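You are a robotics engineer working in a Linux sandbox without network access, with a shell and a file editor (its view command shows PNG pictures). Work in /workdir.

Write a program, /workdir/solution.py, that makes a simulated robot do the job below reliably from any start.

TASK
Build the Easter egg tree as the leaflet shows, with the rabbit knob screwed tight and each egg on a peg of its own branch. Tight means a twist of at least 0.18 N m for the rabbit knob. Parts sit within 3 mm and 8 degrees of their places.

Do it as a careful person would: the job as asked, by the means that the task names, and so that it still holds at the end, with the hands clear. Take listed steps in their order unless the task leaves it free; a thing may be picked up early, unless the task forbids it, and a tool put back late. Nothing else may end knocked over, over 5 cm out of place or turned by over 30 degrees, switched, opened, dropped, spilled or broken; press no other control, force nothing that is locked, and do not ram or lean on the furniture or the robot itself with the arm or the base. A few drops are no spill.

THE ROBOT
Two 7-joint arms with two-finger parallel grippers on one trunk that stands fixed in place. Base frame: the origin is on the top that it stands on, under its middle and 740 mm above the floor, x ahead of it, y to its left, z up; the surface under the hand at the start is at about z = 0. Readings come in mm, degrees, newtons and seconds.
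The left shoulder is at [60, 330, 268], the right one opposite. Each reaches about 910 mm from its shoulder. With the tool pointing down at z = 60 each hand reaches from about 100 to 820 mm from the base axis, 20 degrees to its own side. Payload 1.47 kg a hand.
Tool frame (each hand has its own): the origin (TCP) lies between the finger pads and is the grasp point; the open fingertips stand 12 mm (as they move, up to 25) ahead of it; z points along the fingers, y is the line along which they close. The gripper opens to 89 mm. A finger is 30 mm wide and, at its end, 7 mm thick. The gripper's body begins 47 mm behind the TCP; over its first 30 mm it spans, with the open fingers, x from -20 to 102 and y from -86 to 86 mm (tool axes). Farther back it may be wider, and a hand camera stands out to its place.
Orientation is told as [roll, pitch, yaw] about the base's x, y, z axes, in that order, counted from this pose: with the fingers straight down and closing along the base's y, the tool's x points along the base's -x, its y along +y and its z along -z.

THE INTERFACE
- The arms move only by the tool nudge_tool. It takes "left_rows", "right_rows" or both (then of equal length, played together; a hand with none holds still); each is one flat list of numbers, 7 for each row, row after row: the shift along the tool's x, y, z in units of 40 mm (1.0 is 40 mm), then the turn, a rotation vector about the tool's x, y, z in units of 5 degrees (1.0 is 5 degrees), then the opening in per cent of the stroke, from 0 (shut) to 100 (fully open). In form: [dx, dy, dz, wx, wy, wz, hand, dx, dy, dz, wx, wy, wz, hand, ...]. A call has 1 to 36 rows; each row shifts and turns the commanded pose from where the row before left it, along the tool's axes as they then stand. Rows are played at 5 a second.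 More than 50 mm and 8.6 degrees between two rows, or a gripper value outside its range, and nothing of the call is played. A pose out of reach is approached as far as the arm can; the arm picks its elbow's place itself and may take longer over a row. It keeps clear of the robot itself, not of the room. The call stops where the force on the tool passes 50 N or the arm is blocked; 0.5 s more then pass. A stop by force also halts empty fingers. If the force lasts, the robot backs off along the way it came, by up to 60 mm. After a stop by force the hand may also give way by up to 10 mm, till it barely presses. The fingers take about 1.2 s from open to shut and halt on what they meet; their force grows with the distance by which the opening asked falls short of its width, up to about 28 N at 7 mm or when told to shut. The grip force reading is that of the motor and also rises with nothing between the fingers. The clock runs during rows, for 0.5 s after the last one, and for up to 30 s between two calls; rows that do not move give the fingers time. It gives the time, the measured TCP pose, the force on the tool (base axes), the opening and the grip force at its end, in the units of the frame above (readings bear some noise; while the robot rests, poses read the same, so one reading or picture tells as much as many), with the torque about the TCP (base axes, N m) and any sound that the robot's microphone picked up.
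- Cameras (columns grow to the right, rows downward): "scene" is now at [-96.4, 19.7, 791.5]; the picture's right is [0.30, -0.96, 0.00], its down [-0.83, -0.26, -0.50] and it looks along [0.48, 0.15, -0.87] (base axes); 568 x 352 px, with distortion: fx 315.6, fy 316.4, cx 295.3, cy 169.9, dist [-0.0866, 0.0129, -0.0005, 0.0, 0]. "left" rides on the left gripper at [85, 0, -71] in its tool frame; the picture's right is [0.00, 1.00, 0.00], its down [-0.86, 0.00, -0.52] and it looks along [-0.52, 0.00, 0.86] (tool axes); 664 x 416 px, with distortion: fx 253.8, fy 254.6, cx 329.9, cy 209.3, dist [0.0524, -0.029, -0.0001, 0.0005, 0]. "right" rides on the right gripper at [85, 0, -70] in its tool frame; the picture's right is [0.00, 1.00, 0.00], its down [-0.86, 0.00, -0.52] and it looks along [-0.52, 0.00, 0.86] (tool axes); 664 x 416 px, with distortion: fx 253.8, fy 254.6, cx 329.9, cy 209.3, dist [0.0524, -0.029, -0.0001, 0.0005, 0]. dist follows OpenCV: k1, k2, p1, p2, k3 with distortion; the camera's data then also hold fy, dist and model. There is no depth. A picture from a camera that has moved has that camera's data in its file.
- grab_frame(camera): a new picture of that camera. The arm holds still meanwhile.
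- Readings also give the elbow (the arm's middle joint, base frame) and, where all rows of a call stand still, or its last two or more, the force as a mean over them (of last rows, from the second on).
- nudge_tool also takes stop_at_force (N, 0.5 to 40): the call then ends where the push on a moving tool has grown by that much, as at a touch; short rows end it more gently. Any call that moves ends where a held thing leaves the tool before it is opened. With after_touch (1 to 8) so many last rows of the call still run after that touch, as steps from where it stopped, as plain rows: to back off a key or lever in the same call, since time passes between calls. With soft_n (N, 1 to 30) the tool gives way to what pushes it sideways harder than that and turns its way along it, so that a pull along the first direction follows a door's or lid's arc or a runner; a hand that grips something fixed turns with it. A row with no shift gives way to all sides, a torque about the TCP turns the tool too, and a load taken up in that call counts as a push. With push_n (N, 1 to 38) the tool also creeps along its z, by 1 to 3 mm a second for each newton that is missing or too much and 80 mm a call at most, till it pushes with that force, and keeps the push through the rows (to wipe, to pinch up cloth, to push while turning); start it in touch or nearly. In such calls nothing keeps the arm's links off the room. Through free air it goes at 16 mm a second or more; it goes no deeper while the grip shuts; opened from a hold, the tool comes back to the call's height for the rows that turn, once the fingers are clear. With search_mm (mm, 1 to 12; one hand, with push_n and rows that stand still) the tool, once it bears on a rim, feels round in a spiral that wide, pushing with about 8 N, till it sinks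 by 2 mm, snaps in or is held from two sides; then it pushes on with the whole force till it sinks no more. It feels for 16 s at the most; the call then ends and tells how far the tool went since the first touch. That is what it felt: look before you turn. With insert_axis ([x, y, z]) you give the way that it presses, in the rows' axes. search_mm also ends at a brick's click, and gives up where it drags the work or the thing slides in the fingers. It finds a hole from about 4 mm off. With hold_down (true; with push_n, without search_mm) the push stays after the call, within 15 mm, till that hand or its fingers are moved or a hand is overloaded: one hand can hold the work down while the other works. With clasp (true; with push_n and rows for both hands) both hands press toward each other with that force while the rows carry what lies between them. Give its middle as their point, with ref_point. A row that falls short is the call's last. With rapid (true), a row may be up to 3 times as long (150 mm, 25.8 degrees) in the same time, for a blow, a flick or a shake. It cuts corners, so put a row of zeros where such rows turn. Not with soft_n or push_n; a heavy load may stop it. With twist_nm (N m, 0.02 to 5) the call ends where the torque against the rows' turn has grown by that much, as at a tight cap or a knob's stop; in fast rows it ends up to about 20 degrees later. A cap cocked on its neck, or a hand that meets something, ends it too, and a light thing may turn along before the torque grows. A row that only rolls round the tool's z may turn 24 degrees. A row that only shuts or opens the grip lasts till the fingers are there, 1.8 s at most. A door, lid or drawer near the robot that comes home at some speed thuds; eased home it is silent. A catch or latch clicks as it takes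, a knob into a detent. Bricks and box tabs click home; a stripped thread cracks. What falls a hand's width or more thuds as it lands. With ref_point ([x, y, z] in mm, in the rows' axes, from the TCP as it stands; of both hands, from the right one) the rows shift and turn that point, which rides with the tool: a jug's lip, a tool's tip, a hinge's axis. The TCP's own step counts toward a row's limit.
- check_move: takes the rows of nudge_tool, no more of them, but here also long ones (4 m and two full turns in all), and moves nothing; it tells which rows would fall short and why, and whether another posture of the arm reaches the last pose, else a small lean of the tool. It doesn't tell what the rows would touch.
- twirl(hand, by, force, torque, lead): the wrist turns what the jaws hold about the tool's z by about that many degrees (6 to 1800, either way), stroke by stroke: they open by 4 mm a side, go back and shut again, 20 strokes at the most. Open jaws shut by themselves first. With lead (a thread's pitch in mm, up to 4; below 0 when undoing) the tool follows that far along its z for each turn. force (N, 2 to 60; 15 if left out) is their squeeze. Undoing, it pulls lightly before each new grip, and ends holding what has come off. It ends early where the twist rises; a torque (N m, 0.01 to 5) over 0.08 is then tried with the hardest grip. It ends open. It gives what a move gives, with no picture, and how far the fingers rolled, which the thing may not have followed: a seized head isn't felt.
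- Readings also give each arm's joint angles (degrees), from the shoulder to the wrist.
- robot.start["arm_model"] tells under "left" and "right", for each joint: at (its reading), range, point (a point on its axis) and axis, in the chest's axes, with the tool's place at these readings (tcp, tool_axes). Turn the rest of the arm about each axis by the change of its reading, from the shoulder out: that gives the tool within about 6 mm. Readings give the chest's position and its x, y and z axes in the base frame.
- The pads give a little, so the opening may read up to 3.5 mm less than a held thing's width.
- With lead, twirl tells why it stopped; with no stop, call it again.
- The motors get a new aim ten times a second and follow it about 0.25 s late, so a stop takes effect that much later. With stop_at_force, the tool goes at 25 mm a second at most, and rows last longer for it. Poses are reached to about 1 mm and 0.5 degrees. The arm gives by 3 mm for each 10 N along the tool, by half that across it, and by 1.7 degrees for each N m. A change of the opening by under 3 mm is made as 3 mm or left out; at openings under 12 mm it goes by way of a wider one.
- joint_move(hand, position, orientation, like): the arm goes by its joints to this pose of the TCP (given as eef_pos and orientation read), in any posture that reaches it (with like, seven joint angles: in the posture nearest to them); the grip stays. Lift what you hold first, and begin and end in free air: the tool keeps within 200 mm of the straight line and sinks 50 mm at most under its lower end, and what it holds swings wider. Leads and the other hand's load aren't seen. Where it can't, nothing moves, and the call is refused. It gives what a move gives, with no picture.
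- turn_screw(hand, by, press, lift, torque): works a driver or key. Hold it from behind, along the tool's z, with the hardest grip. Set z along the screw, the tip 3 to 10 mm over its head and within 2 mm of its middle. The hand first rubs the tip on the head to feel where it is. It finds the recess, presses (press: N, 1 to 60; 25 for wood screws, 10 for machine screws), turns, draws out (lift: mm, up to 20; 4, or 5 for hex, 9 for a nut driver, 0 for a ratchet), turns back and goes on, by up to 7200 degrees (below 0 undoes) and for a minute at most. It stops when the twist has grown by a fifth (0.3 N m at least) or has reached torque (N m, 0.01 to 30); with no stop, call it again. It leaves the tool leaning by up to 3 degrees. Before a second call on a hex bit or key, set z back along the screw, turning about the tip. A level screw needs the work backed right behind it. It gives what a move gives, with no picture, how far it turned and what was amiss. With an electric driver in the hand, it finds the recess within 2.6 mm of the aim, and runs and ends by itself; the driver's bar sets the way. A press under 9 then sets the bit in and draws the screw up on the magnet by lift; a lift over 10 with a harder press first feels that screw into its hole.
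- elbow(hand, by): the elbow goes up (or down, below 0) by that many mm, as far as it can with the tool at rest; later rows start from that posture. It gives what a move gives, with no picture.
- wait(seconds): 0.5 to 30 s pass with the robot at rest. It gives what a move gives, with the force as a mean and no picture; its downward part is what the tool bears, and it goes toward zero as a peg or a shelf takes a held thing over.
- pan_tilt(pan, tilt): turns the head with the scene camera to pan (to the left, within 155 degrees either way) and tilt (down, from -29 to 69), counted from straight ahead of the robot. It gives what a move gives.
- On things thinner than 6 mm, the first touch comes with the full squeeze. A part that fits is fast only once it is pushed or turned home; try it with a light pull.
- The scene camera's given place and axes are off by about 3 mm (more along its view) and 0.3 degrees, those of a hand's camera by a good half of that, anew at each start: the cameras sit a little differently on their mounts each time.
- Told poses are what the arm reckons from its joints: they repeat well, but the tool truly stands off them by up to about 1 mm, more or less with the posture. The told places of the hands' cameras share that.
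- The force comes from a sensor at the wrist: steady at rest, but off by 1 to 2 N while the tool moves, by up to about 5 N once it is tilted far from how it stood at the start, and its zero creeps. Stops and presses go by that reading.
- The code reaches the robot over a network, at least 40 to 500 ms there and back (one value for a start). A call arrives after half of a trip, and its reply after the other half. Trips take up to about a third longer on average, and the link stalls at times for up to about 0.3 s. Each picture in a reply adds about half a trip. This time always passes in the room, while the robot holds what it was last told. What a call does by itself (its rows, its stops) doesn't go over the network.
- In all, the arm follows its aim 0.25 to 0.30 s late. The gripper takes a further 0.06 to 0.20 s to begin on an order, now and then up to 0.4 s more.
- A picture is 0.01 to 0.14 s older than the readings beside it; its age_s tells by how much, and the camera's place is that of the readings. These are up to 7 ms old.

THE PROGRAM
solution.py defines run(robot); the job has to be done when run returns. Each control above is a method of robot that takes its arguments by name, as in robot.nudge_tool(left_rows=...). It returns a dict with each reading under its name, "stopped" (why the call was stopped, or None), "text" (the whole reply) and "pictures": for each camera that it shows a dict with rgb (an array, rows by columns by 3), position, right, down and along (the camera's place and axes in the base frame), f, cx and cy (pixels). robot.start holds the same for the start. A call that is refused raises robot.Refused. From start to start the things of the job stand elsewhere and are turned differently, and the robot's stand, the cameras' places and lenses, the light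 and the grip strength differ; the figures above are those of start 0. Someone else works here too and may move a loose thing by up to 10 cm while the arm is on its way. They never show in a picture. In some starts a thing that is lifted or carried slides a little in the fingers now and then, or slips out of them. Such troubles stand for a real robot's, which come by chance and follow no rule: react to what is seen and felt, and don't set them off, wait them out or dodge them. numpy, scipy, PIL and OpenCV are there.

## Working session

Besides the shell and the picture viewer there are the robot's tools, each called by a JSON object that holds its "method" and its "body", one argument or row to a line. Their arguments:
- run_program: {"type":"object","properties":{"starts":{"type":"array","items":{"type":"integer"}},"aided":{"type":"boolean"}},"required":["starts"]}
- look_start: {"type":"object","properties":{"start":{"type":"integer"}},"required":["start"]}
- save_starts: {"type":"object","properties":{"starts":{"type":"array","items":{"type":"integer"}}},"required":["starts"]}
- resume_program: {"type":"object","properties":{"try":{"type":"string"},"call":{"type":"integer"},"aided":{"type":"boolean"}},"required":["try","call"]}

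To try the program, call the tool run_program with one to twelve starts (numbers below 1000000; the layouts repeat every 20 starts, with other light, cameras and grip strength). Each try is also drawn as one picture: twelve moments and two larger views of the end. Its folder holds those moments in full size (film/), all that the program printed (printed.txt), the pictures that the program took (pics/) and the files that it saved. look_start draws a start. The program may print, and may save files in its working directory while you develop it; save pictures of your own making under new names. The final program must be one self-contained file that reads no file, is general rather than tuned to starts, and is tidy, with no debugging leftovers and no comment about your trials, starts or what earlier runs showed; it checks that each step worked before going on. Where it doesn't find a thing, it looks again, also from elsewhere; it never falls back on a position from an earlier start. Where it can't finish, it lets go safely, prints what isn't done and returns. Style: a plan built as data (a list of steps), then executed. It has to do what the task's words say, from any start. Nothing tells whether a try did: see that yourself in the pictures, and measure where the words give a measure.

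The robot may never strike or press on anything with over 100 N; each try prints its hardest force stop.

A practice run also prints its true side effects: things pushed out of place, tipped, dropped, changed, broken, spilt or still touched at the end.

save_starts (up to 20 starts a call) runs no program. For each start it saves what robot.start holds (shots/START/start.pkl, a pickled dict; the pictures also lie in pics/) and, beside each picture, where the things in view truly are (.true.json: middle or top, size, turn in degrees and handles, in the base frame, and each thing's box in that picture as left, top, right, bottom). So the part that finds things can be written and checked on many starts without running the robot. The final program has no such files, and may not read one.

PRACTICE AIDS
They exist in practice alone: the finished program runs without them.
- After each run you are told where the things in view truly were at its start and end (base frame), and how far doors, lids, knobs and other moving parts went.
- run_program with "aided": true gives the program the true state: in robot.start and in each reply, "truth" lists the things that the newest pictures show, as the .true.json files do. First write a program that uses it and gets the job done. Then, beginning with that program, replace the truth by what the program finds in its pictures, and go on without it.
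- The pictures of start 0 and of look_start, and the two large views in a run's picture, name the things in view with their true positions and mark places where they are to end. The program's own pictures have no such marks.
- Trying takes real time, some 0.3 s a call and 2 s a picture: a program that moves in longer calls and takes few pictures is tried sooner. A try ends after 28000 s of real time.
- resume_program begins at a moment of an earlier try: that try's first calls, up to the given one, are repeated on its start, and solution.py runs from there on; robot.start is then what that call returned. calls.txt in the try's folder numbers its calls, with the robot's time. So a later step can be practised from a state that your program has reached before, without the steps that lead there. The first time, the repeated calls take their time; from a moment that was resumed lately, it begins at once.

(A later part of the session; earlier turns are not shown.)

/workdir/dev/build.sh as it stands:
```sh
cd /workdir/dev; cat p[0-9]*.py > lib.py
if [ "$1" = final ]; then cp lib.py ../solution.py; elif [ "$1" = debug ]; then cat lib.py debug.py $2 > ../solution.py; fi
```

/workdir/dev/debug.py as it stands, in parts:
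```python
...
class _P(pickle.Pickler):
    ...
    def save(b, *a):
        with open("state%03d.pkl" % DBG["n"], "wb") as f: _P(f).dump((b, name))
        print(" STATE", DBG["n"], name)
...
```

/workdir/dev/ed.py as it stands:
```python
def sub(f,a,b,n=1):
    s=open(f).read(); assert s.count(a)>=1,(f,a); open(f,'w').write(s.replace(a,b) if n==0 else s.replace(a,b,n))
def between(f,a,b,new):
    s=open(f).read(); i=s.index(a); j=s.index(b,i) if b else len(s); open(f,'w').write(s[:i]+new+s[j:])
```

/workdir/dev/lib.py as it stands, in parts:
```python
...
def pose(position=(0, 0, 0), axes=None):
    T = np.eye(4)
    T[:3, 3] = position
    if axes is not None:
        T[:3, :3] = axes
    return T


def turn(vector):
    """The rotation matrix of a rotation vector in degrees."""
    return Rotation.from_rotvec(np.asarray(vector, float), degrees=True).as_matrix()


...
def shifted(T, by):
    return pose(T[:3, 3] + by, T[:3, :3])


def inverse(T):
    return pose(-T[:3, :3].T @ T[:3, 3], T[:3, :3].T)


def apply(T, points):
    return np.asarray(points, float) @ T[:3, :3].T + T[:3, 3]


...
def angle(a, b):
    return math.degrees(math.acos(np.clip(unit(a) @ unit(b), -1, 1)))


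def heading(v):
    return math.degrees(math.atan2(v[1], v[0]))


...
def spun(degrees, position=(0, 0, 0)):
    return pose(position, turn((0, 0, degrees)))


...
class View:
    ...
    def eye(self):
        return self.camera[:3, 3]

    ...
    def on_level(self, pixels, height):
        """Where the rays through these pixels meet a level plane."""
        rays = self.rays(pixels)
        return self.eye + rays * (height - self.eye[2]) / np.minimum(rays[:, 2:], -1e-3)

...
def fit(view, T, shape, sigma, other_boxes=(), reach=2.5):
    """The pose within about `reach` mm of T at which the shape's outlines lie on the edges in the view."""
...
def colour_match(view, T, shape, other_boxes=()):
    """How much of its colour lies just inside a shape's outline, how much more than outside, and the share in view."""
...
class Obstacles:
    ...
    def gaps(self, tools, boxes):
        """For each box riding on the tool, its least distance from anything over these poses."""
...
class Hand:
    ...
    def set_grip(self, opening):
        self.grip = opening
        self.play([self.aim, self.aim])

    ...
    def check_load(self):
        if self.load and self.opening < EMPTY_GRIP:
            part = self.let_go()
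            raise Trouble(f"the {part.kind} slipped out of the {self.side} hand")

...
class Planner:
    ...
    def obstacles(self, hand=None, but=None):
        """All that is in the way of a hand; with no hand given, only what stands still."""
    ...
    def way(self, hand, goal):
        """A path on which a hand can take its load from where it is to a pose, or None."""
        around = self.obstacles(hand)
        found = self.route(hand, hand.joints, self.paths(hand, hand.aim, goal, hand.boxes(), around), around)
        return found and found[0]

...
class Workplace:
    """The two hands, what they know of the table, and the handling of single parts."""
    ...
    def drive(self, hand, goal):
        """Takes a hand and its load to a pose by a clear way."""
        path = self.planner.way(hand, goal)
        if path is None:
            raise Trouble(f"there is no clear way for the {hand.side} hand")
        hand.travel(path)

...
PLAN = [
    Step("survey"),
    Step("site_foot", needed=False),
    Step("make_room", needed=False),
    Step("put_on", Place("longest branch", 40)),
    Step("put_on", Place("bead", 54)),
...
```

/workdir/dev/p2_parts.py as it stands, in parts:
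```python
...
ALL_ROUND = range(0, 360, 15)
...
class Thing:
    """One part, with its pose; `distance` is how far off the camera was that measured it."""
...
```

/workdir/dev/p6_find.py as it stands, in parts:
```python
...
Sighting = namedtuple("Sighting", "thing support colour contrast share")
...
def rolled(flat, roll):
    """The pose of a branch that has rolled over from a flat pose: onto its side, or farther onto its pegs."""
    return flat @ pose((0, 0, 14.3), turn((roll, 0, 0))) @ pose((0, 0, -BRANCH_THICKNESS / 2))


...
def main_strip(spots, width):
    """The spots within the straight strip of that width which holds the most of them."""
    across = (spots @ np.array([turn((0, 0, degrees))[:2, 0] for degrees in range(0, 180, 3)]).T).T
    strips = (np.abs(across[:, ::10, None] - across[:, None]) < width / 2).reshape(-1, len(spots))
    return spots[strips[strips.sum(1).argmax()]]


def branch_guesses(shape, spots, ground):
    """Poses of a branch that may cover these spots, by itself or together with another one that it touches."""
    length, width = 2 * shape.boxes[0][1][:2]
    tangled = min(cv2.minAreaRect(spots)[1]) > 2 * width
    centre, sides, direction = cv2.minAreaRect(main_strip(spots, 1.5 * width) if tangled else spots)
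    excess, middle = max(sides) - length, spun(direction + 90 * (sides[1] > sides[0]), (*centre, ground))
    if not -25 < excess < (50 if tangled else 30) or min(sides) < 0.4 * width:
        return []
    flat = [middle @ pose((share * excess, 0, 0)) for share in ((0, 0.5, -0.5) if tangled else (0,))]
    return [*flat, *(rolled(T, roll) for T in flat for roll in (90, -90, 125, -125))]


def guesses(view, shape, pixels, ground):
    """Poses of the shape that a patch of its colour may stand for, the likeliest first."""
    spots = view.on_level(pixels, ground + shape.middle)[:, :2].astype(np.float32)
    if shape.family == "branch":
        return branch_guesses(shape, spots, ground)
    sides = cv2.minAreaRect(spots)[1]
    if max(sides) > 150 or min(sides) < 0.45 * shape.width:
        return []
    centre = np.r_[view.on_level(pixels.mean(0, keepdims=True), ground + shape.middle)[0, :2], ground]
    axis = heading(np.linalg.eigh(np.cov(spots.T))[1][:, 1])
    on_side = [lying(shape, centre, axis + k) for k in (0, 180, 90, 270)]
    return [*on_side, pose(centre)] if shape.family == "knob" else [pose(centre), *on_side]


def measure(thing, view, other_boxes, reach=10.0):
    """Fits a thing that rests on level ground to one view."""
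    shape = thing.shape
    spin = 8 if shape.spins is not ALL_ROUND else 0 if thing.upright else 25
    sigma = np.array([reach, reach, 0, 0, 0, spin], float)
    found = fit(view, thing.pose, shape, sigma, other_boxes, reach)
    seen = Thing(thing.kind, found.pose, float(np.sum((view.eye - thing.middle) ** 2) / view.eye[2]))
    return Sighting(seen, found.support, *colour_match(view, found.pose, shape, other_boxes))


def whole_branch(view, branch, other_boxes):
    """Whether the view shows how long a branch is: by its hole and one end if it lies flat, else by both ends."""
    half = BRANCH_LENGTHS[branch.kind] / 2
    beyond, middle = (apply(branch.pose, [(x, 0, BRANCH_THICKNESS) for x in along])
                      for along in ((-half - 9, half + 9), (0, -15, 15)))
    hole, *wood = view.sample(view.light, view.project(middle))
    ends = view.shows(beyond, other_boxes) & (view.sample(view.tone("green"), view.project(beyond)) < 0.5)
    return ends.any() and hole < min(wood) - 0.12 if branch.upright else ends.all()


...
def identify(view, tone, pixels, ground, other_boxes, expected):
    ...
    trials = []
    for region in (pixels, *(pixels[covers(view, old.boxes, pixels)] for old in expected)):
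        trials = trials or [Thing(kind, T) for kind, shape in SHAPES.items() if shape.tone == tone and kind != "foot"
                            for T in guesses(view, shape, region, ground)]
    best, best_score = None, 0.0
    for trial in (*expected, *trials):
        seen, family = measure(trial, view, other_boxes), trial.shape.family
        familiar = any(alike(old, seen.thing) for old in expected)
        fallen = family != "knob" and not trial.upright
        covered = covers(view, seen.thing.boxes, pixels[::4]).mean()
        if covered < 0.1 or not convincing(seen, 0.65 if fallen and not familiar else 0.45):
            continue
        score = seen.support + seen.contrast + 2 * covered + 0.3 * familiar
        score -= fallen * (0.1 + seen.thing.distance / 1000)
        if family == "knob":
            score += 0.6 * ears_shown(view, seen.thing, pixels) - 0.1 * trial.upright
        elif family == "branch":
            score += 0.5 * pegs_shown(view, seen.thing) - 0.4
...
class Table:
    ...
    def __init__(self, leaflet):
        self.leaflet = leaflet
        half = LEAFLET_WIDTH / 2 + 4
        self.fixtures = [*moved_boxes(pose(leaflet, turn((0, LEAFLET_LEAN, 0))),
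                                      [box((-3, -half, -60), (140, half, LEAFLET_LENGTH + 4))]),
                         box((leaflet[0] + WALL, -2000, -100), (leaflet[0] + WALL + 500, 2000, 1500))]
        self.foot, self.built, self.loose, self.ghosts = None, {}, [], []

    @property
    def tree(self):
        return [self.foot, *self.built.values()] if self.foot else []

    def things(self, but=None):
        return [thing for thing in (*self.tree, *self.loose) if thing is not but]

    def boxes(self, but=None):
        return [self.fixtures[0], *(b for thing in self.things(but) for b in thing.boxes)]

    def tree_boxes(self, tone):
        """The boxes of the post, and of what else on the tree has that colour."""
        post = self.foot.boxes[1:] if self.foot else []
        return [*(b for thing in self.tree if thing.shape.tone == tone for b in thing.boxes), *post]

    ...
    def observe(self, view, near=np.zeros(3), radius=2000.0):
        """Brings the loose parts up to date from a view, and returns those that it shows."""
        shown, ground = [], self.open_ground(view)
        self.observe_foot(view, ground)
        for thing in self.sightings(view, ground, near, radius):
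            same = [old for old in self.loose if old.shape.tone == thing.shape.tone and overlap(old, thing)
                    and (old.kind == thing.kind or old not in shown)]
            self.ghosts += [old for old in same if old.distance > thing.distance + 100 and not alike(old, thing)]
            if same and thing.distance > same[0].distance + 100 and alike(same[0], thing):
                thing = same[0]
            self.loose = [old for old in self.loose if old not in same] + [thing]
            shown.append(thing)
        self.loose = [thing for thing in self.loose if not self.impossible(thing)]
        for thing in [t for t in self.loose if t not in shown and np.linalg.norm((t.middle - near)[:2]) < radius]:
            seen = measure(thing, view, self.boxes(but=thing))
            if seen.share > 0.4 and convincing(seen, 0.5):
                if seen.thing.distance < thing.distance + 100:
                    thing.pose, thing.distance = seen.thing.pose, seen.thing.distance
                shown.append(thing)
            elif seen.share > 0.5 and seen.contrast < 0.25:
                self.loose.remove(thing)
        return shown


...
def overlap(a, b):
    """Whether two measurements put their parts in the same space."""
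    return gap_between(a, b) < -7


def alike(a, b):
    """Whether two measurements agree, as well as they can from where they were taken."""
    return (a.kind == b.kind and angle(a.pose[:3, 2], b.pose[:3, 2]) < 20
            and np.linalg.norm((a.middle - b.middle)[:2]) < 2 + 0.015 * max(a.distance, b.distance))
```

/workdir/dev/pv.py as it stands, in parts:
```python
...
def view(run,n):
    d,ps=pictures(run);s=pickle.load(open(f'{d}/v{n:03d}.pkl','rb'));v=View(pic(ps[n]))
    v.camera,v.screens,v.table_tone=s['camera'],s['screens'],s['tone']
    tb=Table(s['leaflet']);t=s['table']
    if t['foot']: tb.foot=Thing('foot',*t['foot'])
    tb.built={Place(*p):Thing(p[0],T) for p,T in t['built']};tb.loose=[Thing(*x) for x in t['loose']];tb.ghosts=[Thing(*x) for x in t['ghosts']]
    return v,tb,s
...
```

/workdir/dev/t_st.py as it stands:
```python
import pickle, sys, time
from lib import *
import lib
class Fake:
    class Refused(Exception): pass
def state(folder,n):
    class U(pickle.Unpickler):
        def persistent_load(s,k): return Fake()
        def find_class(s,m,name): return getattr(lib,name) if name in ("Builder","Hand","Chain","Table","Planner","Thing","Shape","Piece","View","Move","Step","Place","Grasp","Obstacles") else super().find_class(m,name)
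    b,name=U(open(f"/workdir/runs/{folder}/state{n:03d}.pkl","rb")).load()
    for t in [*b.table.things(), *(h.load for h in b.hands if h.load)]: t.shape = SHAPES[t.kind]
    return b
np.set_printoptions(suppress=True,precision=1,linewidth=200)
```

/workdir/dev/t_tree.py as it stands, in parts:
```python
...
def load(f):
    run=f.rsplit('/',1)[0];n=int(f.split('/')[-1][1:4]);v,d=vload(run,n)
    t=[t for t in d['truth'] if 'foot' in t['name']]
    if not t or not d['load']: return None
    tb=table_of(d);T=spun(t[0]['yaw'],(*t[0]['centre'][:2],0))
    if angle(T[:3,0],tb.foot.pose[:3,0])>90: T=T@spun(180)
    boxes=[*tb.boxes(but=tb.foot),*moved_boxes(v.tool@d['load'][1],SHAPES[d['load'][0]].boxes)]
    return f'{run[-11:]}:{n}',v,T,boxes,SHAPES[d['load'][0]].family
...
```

```bash
cd /workdir/runs; for s in 2 24 25 26; do echo "== $s"; grep -n 'DROPPED\|Setback\|picture' 032_start$s/log.txt | awk '/DROPPED long branch/{f=1} f' | cut -d: -f2- | cut -c1-110 | head -24 | tr '\n' ';' | sed 's/  #/#/g; s/ picture//g'; echo; done; cd ../dev; cat > /tmp/c.py <<'E'
from pv import *
import glob
for run in ('032_start2/','032_start24','032_start25','032_start26'):
    d=sorted(glob.glob('/workdir/runs/'+run+'*'))[0] if run[-1]!='/' else '/workdir/runs/'+run
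    last=None
    for f in sorted(glob.glob(d+'/v*.pkl')):
        s=pickle.load(open(f,'rb'))
        t=[(x['name'],x['centre'],x['yaw'],x['tilt']) for x in s['truth'] if 'branch' in x['name'] and 15<x['centre'][2]<45 and not s['load']]
        if t: print(run,f[-7:-4],s['side'],t)
E
PYTHONPATH=.:$PYTHONPATH timeout 100 python3 /tmp/c.py | cut -c1-170 | head -60
```

```text
== 2
DROPPED long branch across [175. 473.  80.];Setback in step 'put on long branch': the long branch slipped out of the left hand;#125 left;#129 scene;#131 left;#134 right;#137 left;#140 right;#143 left;
== 24
DROPPED long branch across [359. 249.  79.];Setback in step 'put on long branch': the long branch slipped out of the left hand;#83 left;#87 scene;#89 left;#92 right;#95 left;#98 right;#101 left;#104 right;#107 left;#110 right;#113 left;#116 right;#119 left;#122 right;#125 left;#128 right;#131 left;#134 right;#139 right;Setback in step 'put on long branch': the long branch is not where it was seen;#140 right;#145 scene;
== 25
DROPPED long branch across [229.  70.  82.];Setback in step 'put on long branch': the long branch slipped out of the left hand;#122 left;#126 scene;#128 left;#131 right;#134 left;#137 right;#140 left;#145 right;Setback in step 'put on long branch': the long branch is not where it was seen;#148 right;#152 scene;#154 left;#157 right;#160 left;#163 right;#166 left;#169 right;#172 left;#175 right;#178 left;#181 right;#184 left;
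== 26
DROPPED long branch across [159. 116.  80.];Setback in step 'put on long branch': the long branch slipped out of the left hand;#157 left;#161 scene;#163 left;#166 right;#169 left;#172 right;#175 left;#178 right;#181 left;#184 right;#187 left;#190 right;#193 left;#196 right;
032_start2/ 125 left [('long branch', [175.0, 474.0, 23.0], 129.0, 8)]
032_start2/ 129 scene [('long branch', [175.0, 474.0, 23.0], 129.0, 8)]
032_start2/ 131 left [('long branch', [175.0, 474.0, 23.0], 129.0, 8)]
032_start2/ 134 right [('long branch', [175.0, 474.0, 23.0], 129.0, 8)]
032_start2/ 137 left [('long branch', [175.0, 474.0, 23.0], 129.0, 8)]
032_start2/ 140 right [('long branch', [175.0, 474.0, 23.0], 129.0, 8)]
032_start2/ 143 left [('long branch', [175.0, 474.0, 23.0], 129.0, 8)]
032_start24 083 left [('long branch', [359.0, 254.0, 27.0], 77.0, 0)]
032_start24 087 scene [('long branch', [359.0, 254.0, 27.0], 77.0, 0)]
032_start24 089 left [('long branch', [359.0, 254.0, 27.0], 77.0, 0)]
032_start24 092 right [('long branch', [359.0, 254.0, 27.0], 77.0, 0)]
032_start24 095 left [('long branch', [359.0, 254.0, 27.0], 77.0, 0)]
032_start24 098 right [('long branch', [359.0, 254.0, 27.0], 77.0, 0)]
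032_start24 101 left [('long branch', [359.0, 254.0, 27.0], 77.0, 0)]
032_start24 104 right [('long branch', [359.0, 254.0, 27.0], 77.0, 0)]
032_start24 107 left [('long branch', [359.0, 254.0, 27.0], 77.0, 0)]
032_start24 110 right [('long branch', [359.0, 254.0, 27.0], 77.0, 0)]
032_start24 113 left [('long branch', [359.0, 254.0, 27.0], 77.0, 0)]
032_start24 116 right [('long branch', [359.0, 254.0, 27.0], 77.0, 0)]
032_start24 119 left [('long branch', [359.0, 254.0, 27.0], 77.0, 0)]
032_start24 122 right [('long branch', [359.0, 254.0, 27.0], 77.0, 0)]
032_start24 125 left [('long branch', [359.0, 254.0, 27.0], 77.0, 0)]
032_start24 128 right [('long branch', [359.0, 254.0, 27.0], 77.0, 0)]
032_start24 131 left [('long branch', [359.0, 254.0, 27.0], 77.0, 0)]
032_start24 134 right [('long branch', [359.0, 254.0, 27.0], 77.0, 0)]
032_start24 139 right [('long branch', [359.0, 254.0, 27.0], 77.0, 0)]
032_start24 140 right [('long branch', [359.0, 254.0, 27.0], 77.0, 0)]
032_start24 145 scene [('long branch', [359.0, 254.0, 27.0], 77.0, 0)]
032_start24 147 left [('long branch', [359.0, 254.0, 27.0], 77.0, 0)]
032_start24 150 right [('long branch', [359.0, 254.0, 27.0], 77.0, 0)]
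032_start24 153 left [('long branch', [359.0, 254.0, 27.0], 77.0, 0)]
032_start24 156 right [('long branch', [359.0, 254.0, 27.0], 77.0, 0)]
032_start24 159 left [('long branch', [359.0, 254.0, 27.0], 77.0, 0)]
032_start24 162 right [('long branch', [359.0, 254.0, 27.0], 77.0, 0)]
032_start24 165 left [('long branch', [359.0, 254.0, 27.0], 77.0, 0)]
032_start24 168 right [('long branch', [359.0, 254.0, 27.0], 77.0, 0)]
032_start24 171 left [('long branch', [359.0, 254.0, 27.0], 77.0, 0)]
032_start24 174 right [('long branch', [359.0, 254.0, 27.0], 77.0, 0)]
032_start24 177 left [('long branch', [359.0, 254.0, 27.0], 77.0, 0)]
032_start24 180 right [('long branch', [359.0, 254.0, 27.0], 77.0, 0)]
032_start24 183 left [('long branch', [359.0, 254.0, 27.0], 77.0, 0)]
032_start24 186 right [('long branch', [359.0, 254.0, 27.0], 77.0, 0)]
032_start24 189 left [('long branch', [359.0, 254.0, 27.0], 77.0, 0)]
032_start24 192 right [('long branch', [359.0, 254.0, 27.0], 77.0, 0)]
032_start24 195 scene [('long branch', [359.0, 254.0, 27.0], 77.0, 0)]
032_start24 197 left [('long branch', [359.0, 254.0, 27.0], 77.0, 0)]
032_start24 200 right [('long branch', [359.0, 254.0, 27.0], 77.0, 0)]
032_start24 203 left [('long branch', [359.0, 254.0, 27.0], 77.0, 0)]
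032_start24 206 right [('long branch', [359.0, 254.0, 27.0], 77.0, 0)]
032_start24 209 left [('long branch', [359.0, 254.0, 27.0], 77.0, 0)]
032_start24 212 right [('long branch', [359.0, 254.0, 27.0], 77.0, 0)]
032_start24 215 left [('long branch', [359.0, 254.0, 27.0], 77.0, 0)]
032_start24 218 right [('long branch', [359.0, 254.0, 27.0], 77.0, 0)]
032_start24 221 left [('long branch', [359.0, 254.0, 27.0], 77.0, 0)]
032_start24 224 right [('long branch', [359.0, 254.0, 27.0], 77.0, 0)]
032_start24 227 left [('long branch', [359.0, 254.0, 27.0], 77.0, 0)]
032_start24 230 right [('long branch', [359.0, 254.0, 27.0], 77.0, 0)]
032_start24 233 left [('long branch', [359.0, 254.0, 27.0], 77.0, 0)]
032_start24 236 right [('long branch', [359.0, 254.0, 27.0], 77.0, 0)]
032_start24 239 left [('long branch', [359.0, 254.0, 27.0], 77.0, 0)]
```

```bash
cd /workdir/dev; PYTHONPATH=.:$PYTHONPATH timeout 100 python3 /tmp/c.py | grep -v start24 | awk '{k=$1 $4 $5 $6 $7 $8; if(k!=p) print; p=k}' | cut -c1-170 | head; cat > /tmp/d.py <<'E'
from pv import *
ims=[]
for run,n in (('032_start2',125),('032_start24',83),('032_start24',139),('032_start25',145),('032_start25',122),('032_start26',157)):
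    v,tb,s=view(run,n); ims.append((255*(v.rgb/255)**.8).astype(np.uint8))
Image.fromarray(np.vstack([np.hstack(ims[k:k+2]) for k in (0,2,4)])).save('/workdir/pics/z.png')
E
PYTHONPATH=.:$PYTHONPATH timeout 100 python3 /tmp/d.py
```

```text
032_start2/ 125 left [('long branch', [175.0, 474.0, 23.0], 129.0, 8)]
032_start26 157 left [('long branch', [153.0, 116.0, 22.0], 68.0, 5)]
```

View /workdir/pics/z.png

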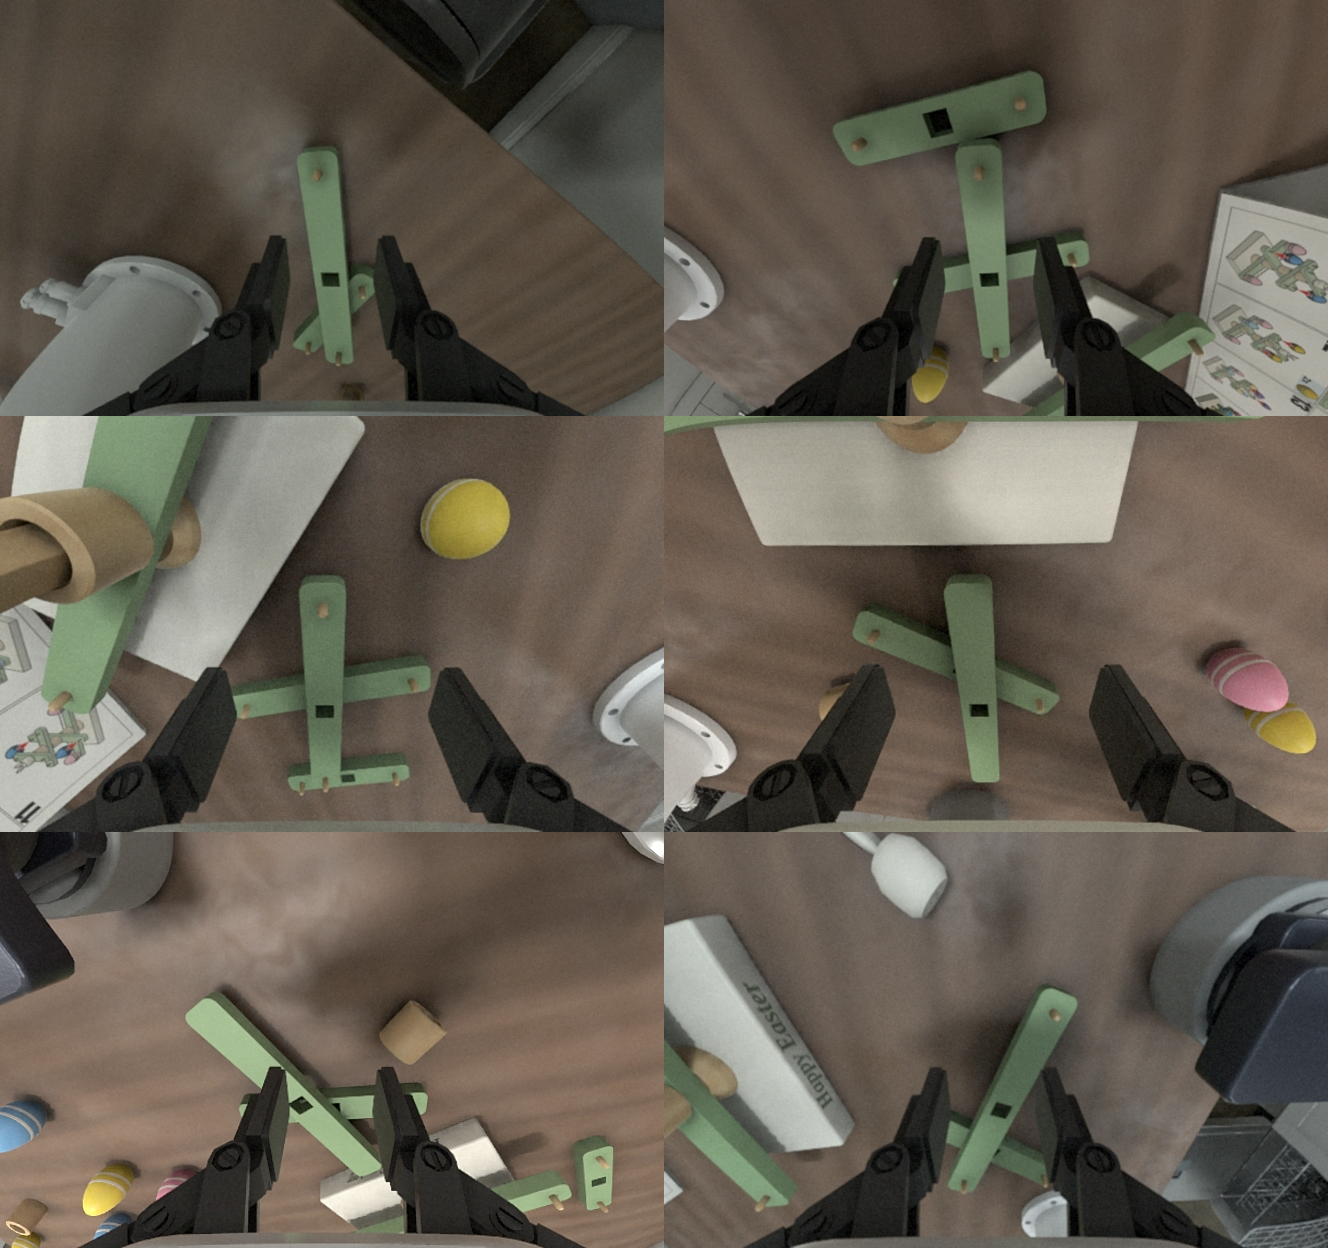

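```bash
cd /workdir/dev; cat > /tmp/e.py <<'E'
from ed import *
sub('p2_parts.py','''    @property
    def boxes(self):''','''    @property
    def propped(self):
        """Whether it is a branch that lies the right way up, but not flat on the table."""
        return self.shape.family == "branch" and self.upright and self.pose[2, 3] > 4

    @property
    def boxes(self):''')
between('p6_find.py','def branch_guesses(','def guesses(','''def branch_guesses(shape, spots, ground):
    """Level poses of a branch that may cover these spots, by itself or together with another one that it touches."""
    length, width = 2 * shape.boxes[0][1][:2]
    tangled = min(cv2.minAreaRect(spots)[1]) > 2 * width
    centre, sides, direction = cv2.minAreaRect(main_strip(spots, 1.5 * width) if tangled else spots)
    excess, middle = max(sides) - length, spun(direction + 90 * (sides[1] > sides[0]), (*centre, ground))
    if not -25 < excess < (50 if tangled else 30) or min(sides) < 0.4 * width:
        return []
    return [middle @ pose((share * excess, 0, 0)) for share in ((0, 0.5, -0.5) if tangled else (0,))]


''')
sub('p6_find.py','''    spots = view.on_level(pixels, ground + shape.middle)[:, :2].astype(np.float32)
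    if shape.family == "branch":
        return branch_guesses(shape, spots, ground)
''','''    spots, higher = (view.on_level(pixels, ground + shape.middle + up)[:, :2].astype(np.float32) for up in (0, 12))
    if shape.family == "branch":
        flat, raised = branch_guesses(shape, spots, ground), branch_guesses(shape, higher, ground + 12)
        return [*flat, *(rolled(T, roll) for T in flat for roll in (90, -90, 125, -125)),
                *(T @ pose(axes=turn((0, tilt, 0))) for T in raised for tilt in (0, 7, -7))]
''')
between('p6_find.py','def measure(thing','def whole_branch(','''def measure(thing, view, other_boxes, reach=10.0):
    """Fits a thing to one view; only a propped one may change its height and its tilt."""
    shape, free = thing.shape, 4 * thing.propped
    spin = 8 if shape.spins is not ALL_ROUND else 0 if thing.upright else 25
    found = fit(view, thing.pose, shape, (reach, reach, free, free, free, spin), other_boxes, reach)
    seen = Thing(thing.kind, found.pose, float(np.sum((view.eye - thing.middle) ** 2) / view.eye[2]))
    if free:
        level = spun(heading(found.pose[:3, 0]), found.pose[:3, 3])
        if not seen.propped:
            return measure(Thing(thing.kind, shifted(level, -level[2, 3] * Z)), view, other_boxes, reach)
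        seen.pose = level @ pose(axes=turn((0, angle(found.pose[:3, 0], Z) - 90, 0)))
    return Sighting(seen, found.support, *colour_match(view, found.pose, shape, other_boxes))


''')
sub('p6_find.py','''        fallen = family != "knob" and not trial.upright
''','''        fallen = family != "knob" and (seen.thing.propped or not trial.upright)
''')
E
PYTHONPATH=.:$PYTHONPATH python3 /tmp/e.py; sh build.sh; cat > t_prop.py <<'E'
from pv import *
import multiprocessing as mp, time
JOBS=[('032_start2',n) for n in (125,129,131,134,137,140,143)]+[('032_start24',n) for n in (83,87,89,92,95,98,101,104,107,110,113,116,139,140)]+[('032_start26',n) for n in (157,161,163,166,169,172,175,178,181,184,187,190)]+[('032_start25',n) for n in (122,126,128,131,145,148)]
def one(job):
    run,n=job
    try: v,tb,s=view(run,n)
    except Exception as e: return f'{run} {n} {e!r}'
    tb.loose=[t for t in tb.loose if t.kind!='long branch'];tb.ghosts=[]
    t0=time.time();shown=tb.observe(v);tr={x['name']:x for x in s['truth']}
    out=[]
    for t in tb.loose:
        if t.shape.family=='branch' and (t.kind=='long branch' or t.propped or not t.upright):
            x=tr.get(t.kind);c=apply(t.pose,(0,0,12.5))
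            out.append(f"{t.kind} d={t.distance:.0f} z={t.pose[2,3]:.1f} tilt={angle(t.pose[:3,2],Z):.1f}"+(f" err={(c-x['centre']).round(1)} truetilt={x['tilt']}" if x else ''))
    return f"{run} {n} {s['side']} {time.time()-t0:.1f}s vis={'long branch' in tr} {out} | {[t.kind.split()[0] for t in tb.loose if t.shape.family=='branch']}"
if __name__=='__main__':
    with mp.Pool(2) as p: print('\n'.join(p.map(one,JOBS,1)))
E
export OMP_NUM_THREADS=1 OPENBLAS_NUM_THREADS=1; timeout 400 python3 t_prop.py
```

```text
032_start2 125 left 1.7s vis=True ['long branch d=309 z=10.6 tilt=5.1 err=[0.9 0.1 0.1] truetilt=8'] | ['shortest', 'short', 'long']
032_start2 129 scene 0.7s vis=True [] | ['shortest', 'short']
032_start2 131 left 1.0s vis=True ['long branch d=686 z=0.0 tilt=0.0 err=[ -9.    5.9 -10.5] truetilt=8'] | ['long', 'short']
032_start2 134 right 0.6s vis=True [] | ['short']
032_start2 137 left 0.7s vis=True [] | ['short']
032_start2 140 right 0.9s vis=True [] | ['short']
032_start2 143 left 1.1s vis=True ['long branch d=555 z=0.0 tilt=0.0 err=[ -6.   -3.1 -10.5] truetilt=8'] | ['long', 'short']
032_start24 83 left 2.5s vis=True ['long branch d=274 z=13.7 tilt=0.1 err=[ 0.6  1.1 -0.8] truetilt=0'] | ['short', 'shortest', 'long']
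032_start24 87 scene 1.3s vis=True ['long branch d=1136 z=0.0 tilt=0.0 err=[ 13.6   6.  -14.5] truetilt=0'] | ['long', 'shortest']
032_start24 89 left 2.2s vis=True ['long branch d=460 z=0.0 tilt=0.0 err=[ -2.6  -5.6 -14.5] truetilt=0'] | ['shortest', 'long']
032_start24 92 right 1.0s vis=True [] | ['shortest']
032_start24 95 left 2.1s vis=True ['long branch d=518 z=0.0 tilt=0.0 err=[  0.9   2.6 -14.5] truetilt=0'] | ['shortest', 'long']
032_start24 98 right 0.6s vis=True [] | ['shortest']
032_start24 101 left 1.6s vis=True ['long branch d=696 z=0.0 tilt=0.0 err=[  1.3  -7.9 -14.5] truetilt=0'] | ['shortest', 'long']
032_start24 104 right 1.4s vis=True [] | ['shortest']
032_start24 107 left 0.5s vis=True [] | ['shortest']
032_start24 110 right 0.5s vis=True [] | ['shortest']
032_start24 113 left 1.4s vis=True [] | ['shortest']
032_start24 116 right 0.6s vis=True [] | ['shortest']
032_start24 139 right 2.6s vis=True [] | ['shortest']
032_start24 140 right 2.7s vis=True [] | ['shortest']
032_start26 157 left 1.8s vis=True ['long branch d=283 z=9.8 tilt=5.4 err=[-0.1 -0.1  0.3] truetilt=5'] | ['short', 'shortest', 'long']
032_start26 161 scene 1.1s vis=True [] | ['short', 'shortest']
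032_start26 163 left 1.5s vis=True ['long branch d=695 z=0.0 tilt=0.0 err=[-7.6 -2.2 -9.5] truetilt=5'] | ['long', 'shortest']
032_start26 166 right 1.3s vis=True ['long branch d=965 z=0.0 tilt=0.0 err=[-9.5  4.1 -9.5] truetilt=5'] | ['shortest', 'long']
032_start26 169 left 1.0s vis=True ['long branch d=502 z=0.0 tilt=0.0 err=[-2.9  2.7 -9.5] truetilt=5'] | ['long', 'shortest']
032_start26 172 right 0.9s vis=True [] | ['shortest']
032_start26 175 left 1.4s vis=True [] | ['shortest']
032_start26 178 right 1.7s vis=True [] | ['shortest']
032_start26 181 left 1.1s vis=True ['long branch d=442 z=0.0 tilt=0.0 err=[ 0.5  2.5 -9.5] truetilt=5'] | ['shortest', 'long']
032_start26 184 right 1.1s vis=True [] | ['shortest']
032_start26 187 left 0.9s vis=True [] | ['shortest']
032_start26 190 right 0.6s vis=True [] | ['shortest']
032_start25 122 left 1.9s vis=True [] | ['short', 'shortest']
032_start25 126 scene 1.4s vis=True [] | ['short', 'shortest']
032_start25 128 left 1.1s vis=True [] | ['short', 'shortest']
032_start25 131 right 1.2s vis=True [] | ['short', 'shortest']
032_start25 145 right 1.6s vis=True [] | ['shortest', 'short']
032_start25 148 right 1.5s vis=True [] | ['shortest', 'short']
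```

```bash
cd /workdir/dev; cat > /tmp/f.py <<'E'
from pv import *
import lib
_m=lib.measure
def m(thing,view,ob,reach=10.):
    r=_m(thing,view,ob,reach)
    if thing.shape.family=='branch': print('  ',thing.kind,thing.middle.round(),round(heading(thing.pose[:3,0])),'tilt %.0f'%angle(thing.pose[:3,2],Z),'->',r.thing.middle.round(),'s %.2f c %.2f sh %.2f'%(r.support,r.contrast,r.share),lib.whole_branch(view,r.thing,ob))
    return r
lib.measure=m
v,tb,s=view('032_start24',139)
print([(t.kind,t.middle.round()) for t in tb.loose if 'branch' in t.kind],[(x['name'],x['centre'],x['yaw']) for x in s['truth'] if 'branch' in x['name']])
print([(t.kind,t.middle.round()) for t in tb.observe(v,np.array([359,254,0]),220)])
E
PYTHONPATH=.:$PYTHONPATH timeout 100 python3 /tmp/f.py | head -70; head -5 t_st.py
```

```text
[('long branch', array([353., 252.,   7.])), ('shortest branch', array([364., 377.,   7.]))] [('longest branch', [413.0, 98.0, 53.0], 41.0), ('long branch', [359.0, 254.0, 27.0], 77.0), ('short branch', [356.0, 249.0, 13.0], -1.0), ('shortest branch', [363.0, 376.0, 13.0], -3.0)]
   long branch [353. 252.   7.] 77 tilt 0 -> [361. 259.   7.] s 0.36 c 0.57 sh 1.00 False
   shortest branch [364. 377.   7.] 177 tilt 0 -> [364. 377.   7.] s 0.88 c 0.82 sh 0.87 True
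   longest branch [368. 276.   7.] 75 tilt 0 -> [367. 279.   7.] s 0.44 c 0.51 sh 1.00 False
   longest branch [368. 276.   7.] 75 tilt 0 -> [366. 279.   7.] s 0.28 c 0.50 sh 1.00 False
   longest branch [368. 276.   7.] 75 tilt 0 -> [367. 279.   7.] s 0.43 c 0.44 sh 1.00 False
   longest branch [368. 276.  14.] 75 tilt 90 -> [371. 273.  14.] s 0.64 c 0.26 sh 1.00 True
   longest branch [368. 276.  14.] 75 tilt 90 -> [374. 275.  14.] s 0.13 c 0.37 sh 1.00 True
   longest branch [368. 276.  14.] 75 tilt 125 -> [366. 275.  14.] s 0.84 c 0.53 sh 1.00 True
   longest branch [368. 276.  14.] 75 tilt 125 -> [364. 276.  14.] s 0.79 c 0.39 sh 1.00 True
   longest branch [368. 276.  14.] 75 tilt 90 -> [371. 273.  14.] s 0.66 c 0.28 sh 1.00 True
   longest branch [368. 276.  14.] 75 tilt 90 -> [373. 274.  14.] s 0.11 c 0.33 sh 1.00 True
   longest branch [368. 276.  14.] 75 tilt 125 -> [366. 275.  14.] s 0.82 c 0.55 sh 1.00 True
   longest branch [368. 276.  14.] 75 tilt 125 -> [364. 276.  14.] s 0.82 c 0.39 sh 1.00 True
   longest branch [368. 276.  14.] 75 tilt 90 -> [371. 274.  14.] s 0.65 c 0.33 sh 1.00 True
   longest branch [368. 276.  14.] 75 tilt 90 -> [373. 274.  14.] s 0.11 c 0.33 sh 1.00 True
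   longest branch [368. 276.  14.] 75 tilt 125 -> [366. 276.  14.] s 0.84 c 0.48 sh 1.00 True
   longest branch [368. 276.  14.] 75 tilt 125 -> [364. 276.  14.] s 0.87 c 0.37 sh 1.00 True
   longest branch [363. 263.  19.] 75 tilt 0 -> [363. 270.  22.] s 0.63 c 0.54 sh 1.00 False
   longest branch [363. 264.  19.] 75 tilt 7 -> [364. 272.  17.] s 0.65 c 0.67 sh 1.00 False
   longest branch [363. 262.  19.] 75 tilt 7 -> [363. 267.  22.] s 0.63 c 0.49 sh 1.00 False
   longest branch [360. 253.  19.] 75 tilt 0 -> [360. 256.  19.] s 0.67 c 0.53 sh 1.00 True
   longest branch [361. 254.  19.] 75 tilt 7 -> [362. 263.  18.] s 0.52 c 0.58 sh 1.00 True
   longest branch [360. 252.  19.] 75 tilt 7 -> [360. 258.  22.] s 0.61 c 0.46 sh 1.00 True
   longest branch [366. 272.  19.] 75 tilt 0 -> [364. 274.  22.] s 0.74 c 0.65 sh 1.00 False
   longest branch [366. 273.  19.] 75 tilt 7 -> [364. 272.  17.] s 0.62 c 0.68 sh 1.00 False
   longest branch [365. 272.  19.] 75 tilt 7 -> [364. 274.  23.] s 0.73 c 0.64 sh 1.00 False
   long branch [368. 276.   7.] 75 tilt 0 -> [364. 264.   7.] s 0.40 c 0.41 sh 1.00 True
   long branch [374. 296.   7.] 75 tilt 0 -> [369. 285.   7.] s 0.42 c 0.39 sh 1.00 False
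   long branch [363. 256.   7.] 75 tilt 0 -> [363. 259.   7.] s 0.46 c 0.52 sh 1.00 False
   long branch [368. 276.  14.] 75 tilt 90 -> [368. 261.  14.] s 0.69 c 0.33 sh 1.00 False
   long branch [368. 276.  14.] 75 tilt 90 -> [372. 264.  14.] s 0.15 c 0.41 sh 1.00 False
   long branch [368. 276.  14.] 75 tilt 125 -> [363. 263.  14.] s 0.88 c 0.42 sh 1.00 False
   long branch [368. 276.  14.] 75 tilt 125 -> [361. 264.  14.] s 0.84 c 0.29 sh 1.00 False
   long branch [374. 296.  14.] 75 tilt 90 -> [373. 283.  14.] s 0.61 c 0.25 sh 1.00 False
   long branch [374. 296.  14.] 75 tilt 90 -> [374. 289.  14.] s 0.11 c 0.28 sh 1.00 True
   long branch [374. 296.  14.] 75 tilt 125 -> [368. 285.  14.] s 0.79 c 0.34 sh 1.00 False
   long branch [374. 296.  14.] 75 tilt 125 -> [367. 290.  14.] s 0.74 c 0.25 sh 1.00 False
   long branch [363. 256.  14.] 75 tilt 90 -> [367. 255.  14.] s 0.73 c 0.36 sh 1.00 False
   long branch [363. 256.  14.] 75 tilt 90 -> [368. 254.  14.] s 0.10 c 0.40 sh 1.00 False
   long branch [363. 256.  14.] 75 tilt 125 -> [361. 255.  14.] s 0.90 c 0.58 sh 1.00 False
   long branch [363. 256.  14.] 75 tilt 125 -> [359. 255.  14.] s 0.92 c 0.42 sh 1.00 False
   long branch [363. 263.  19.] 75 tilt 0 -> [359. 254.  22.] s 0.93 c 0.74 sh 1.00 True
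   long branch [363. 264.  19.] 75 tilt 7 -> [360. 255.  20.] s 0.76 c 0.71 sh 1.00 True
   long branch [363. 262.  19.] 75 tilt 7 -> [359. 254.  22.] s 0.93 c 0.76 sh 1.00 True
   long branch [366. 273.  19.] 75 tilt 0 -> [361. 260.  21.] s 0.69 c 0.65 sh 1.00 True
   long branch [366. 274.  19.] 75 tilt 7 -> [365. 278.  18.] s 0.59 c 0.56 sh 1.00 False
   long branch [366. 273.  19.] 75 tilt 7 -> [359. 254.  23.] s 0.83 c 0.74 sh 1.00 True
   long branch [360. 252.  19.] 75 tilt 0 -> [359. 253.  22.] s 0.93 c 0.76 sh 1.00 True
   long branch [360. 253.  19.] 75 tilt 7 -> [359. 253.  22.] s 0.92 c 0.74 sh 1.00 True
   long branch [360. 251.  19.] 75 tilt 7 -> [359. 254.  22.] s 0.94 c 0.72 sh 1.00 True
   shortest branch [364. 377.   7.] 177 tilt 0 -> [364. 377.   7.] s 0.97 c 0.94 sh 0.74 True
   shortest branch [364. 377.   7.] 177 tilt 0 -> [364. 377.   7.] s 0.97 c 0.94 sh 0.74 True
   shortest branch [364. 377.   7.] 177 tilt 0 -> [364. 377.   7.] s 0.97 c 0.94 sh 0.74 True
[('yellow egg', array([256., 134.,  22.])), ('long branch', array([359., 253.,  22.])), ('shortest branch', array([364., 377.,   7.]))]
import pickle, sys, time
from lib import *
import lib
class Fake:
    class Refused(Exception): pass
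```

```bash
cd /workdir/dev; cat > /tmp/e.py <<'E'
from ed import *
sub('p6_find.py','''            same = [old for old in self.loose if old.shape.tone == thing.shape.tone and overlap(old, thing)
                    and (old.kind == thing.kind or old not in shown)]
''','''            same = [old for old in self.loose if old.shape.tone == thing.shape.tone and overlap(old, thing)
                    and (old.kind == thing.kind or (old not in shown and parallel(old, thing)))]
''')
sub('p6_find.py','''def alike(a, b):''','''def parallel(a, b):
    return abs(a.pose[:3, 0] @ b.pose[:3, 0]) > 0.95


def alike(a, b):''')
E
PYTHONPATH=.:$PYTHONPATH python3 /tmp/e.py; sh build.sh; export OMP_NUM_THREADS=1 OPENBLAS_NUM_THREADS=1; timeout 400 python3 t_reg.py 020,021 reg5.txt; diff reg4.txt reg5.txt | head -30
cat > drop3.py <<'E'

# ================= drop tests (development only)
DROPS = {"longest branch": 1, "long branch": 1, "short branch": 1}
del PLAN[8:]
_fetch = Workplace.fetch
def _fetch2(b, kind, target, rise):
    h = _fetch(b, kind, target, rise)
    if not DROPS.pop(kind, None): return h
    rng = np.random.default_rng(int(abs(b.table.leaflet[1]) + 100 * abs(h.mount[0, 3])) + len(DROPS))
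    goals = []
    for o in b.table.loose:
        if o.shape.family == "branch":
            goals += [shifted(o.pose @ pose((rng.uniform(-50, 50), 0, 0)) @ spun(s + rng.uniform(-20, 20)) @ pose((rng.uniform(-100, 100), 0, 0)), rng.uniform(45, 75) * Z) @ inverse(h.load.pose) for s in (90, -90, 40, -40, 140, -140)]
    for k in rng.permutation(len(goals)):
        g = goals[k]
        if b.planner.obstacles(h).gaps([g], h.boxes()).min() > 10 and b.planner.way(h, g):
            b.drive(h, g); h.set_grip(70); h.set_grip(0); print("DROPPED", kind, (h.tool @ h.load.pose)[:3, 3].round()); h.check_load()
    return h
Workplace.fetch = _fetch2
E
sh build.sh debug drop3.py
```

```text
417 [(('bead', 'MISS'), 1), (('bead', 'ok'), 176), (('branch', 'MISS'), 5), (('branch', 'NEARMISS'), 1), (('branch', 'ok'), 172), (('egg', 'EXTRA'), 1), (('egg', 'MISS'), 7), (('egg', 'WRONG'), 1), (('egg', 'ok'), 788), (('foot', 'MOVED'), 3), (('knob', 'EXTRA'), 3), (('knob', 'MISS'), 2), (('knob', 'NEARMISS'), 3), (('knob', 'ok'), 94)]
```

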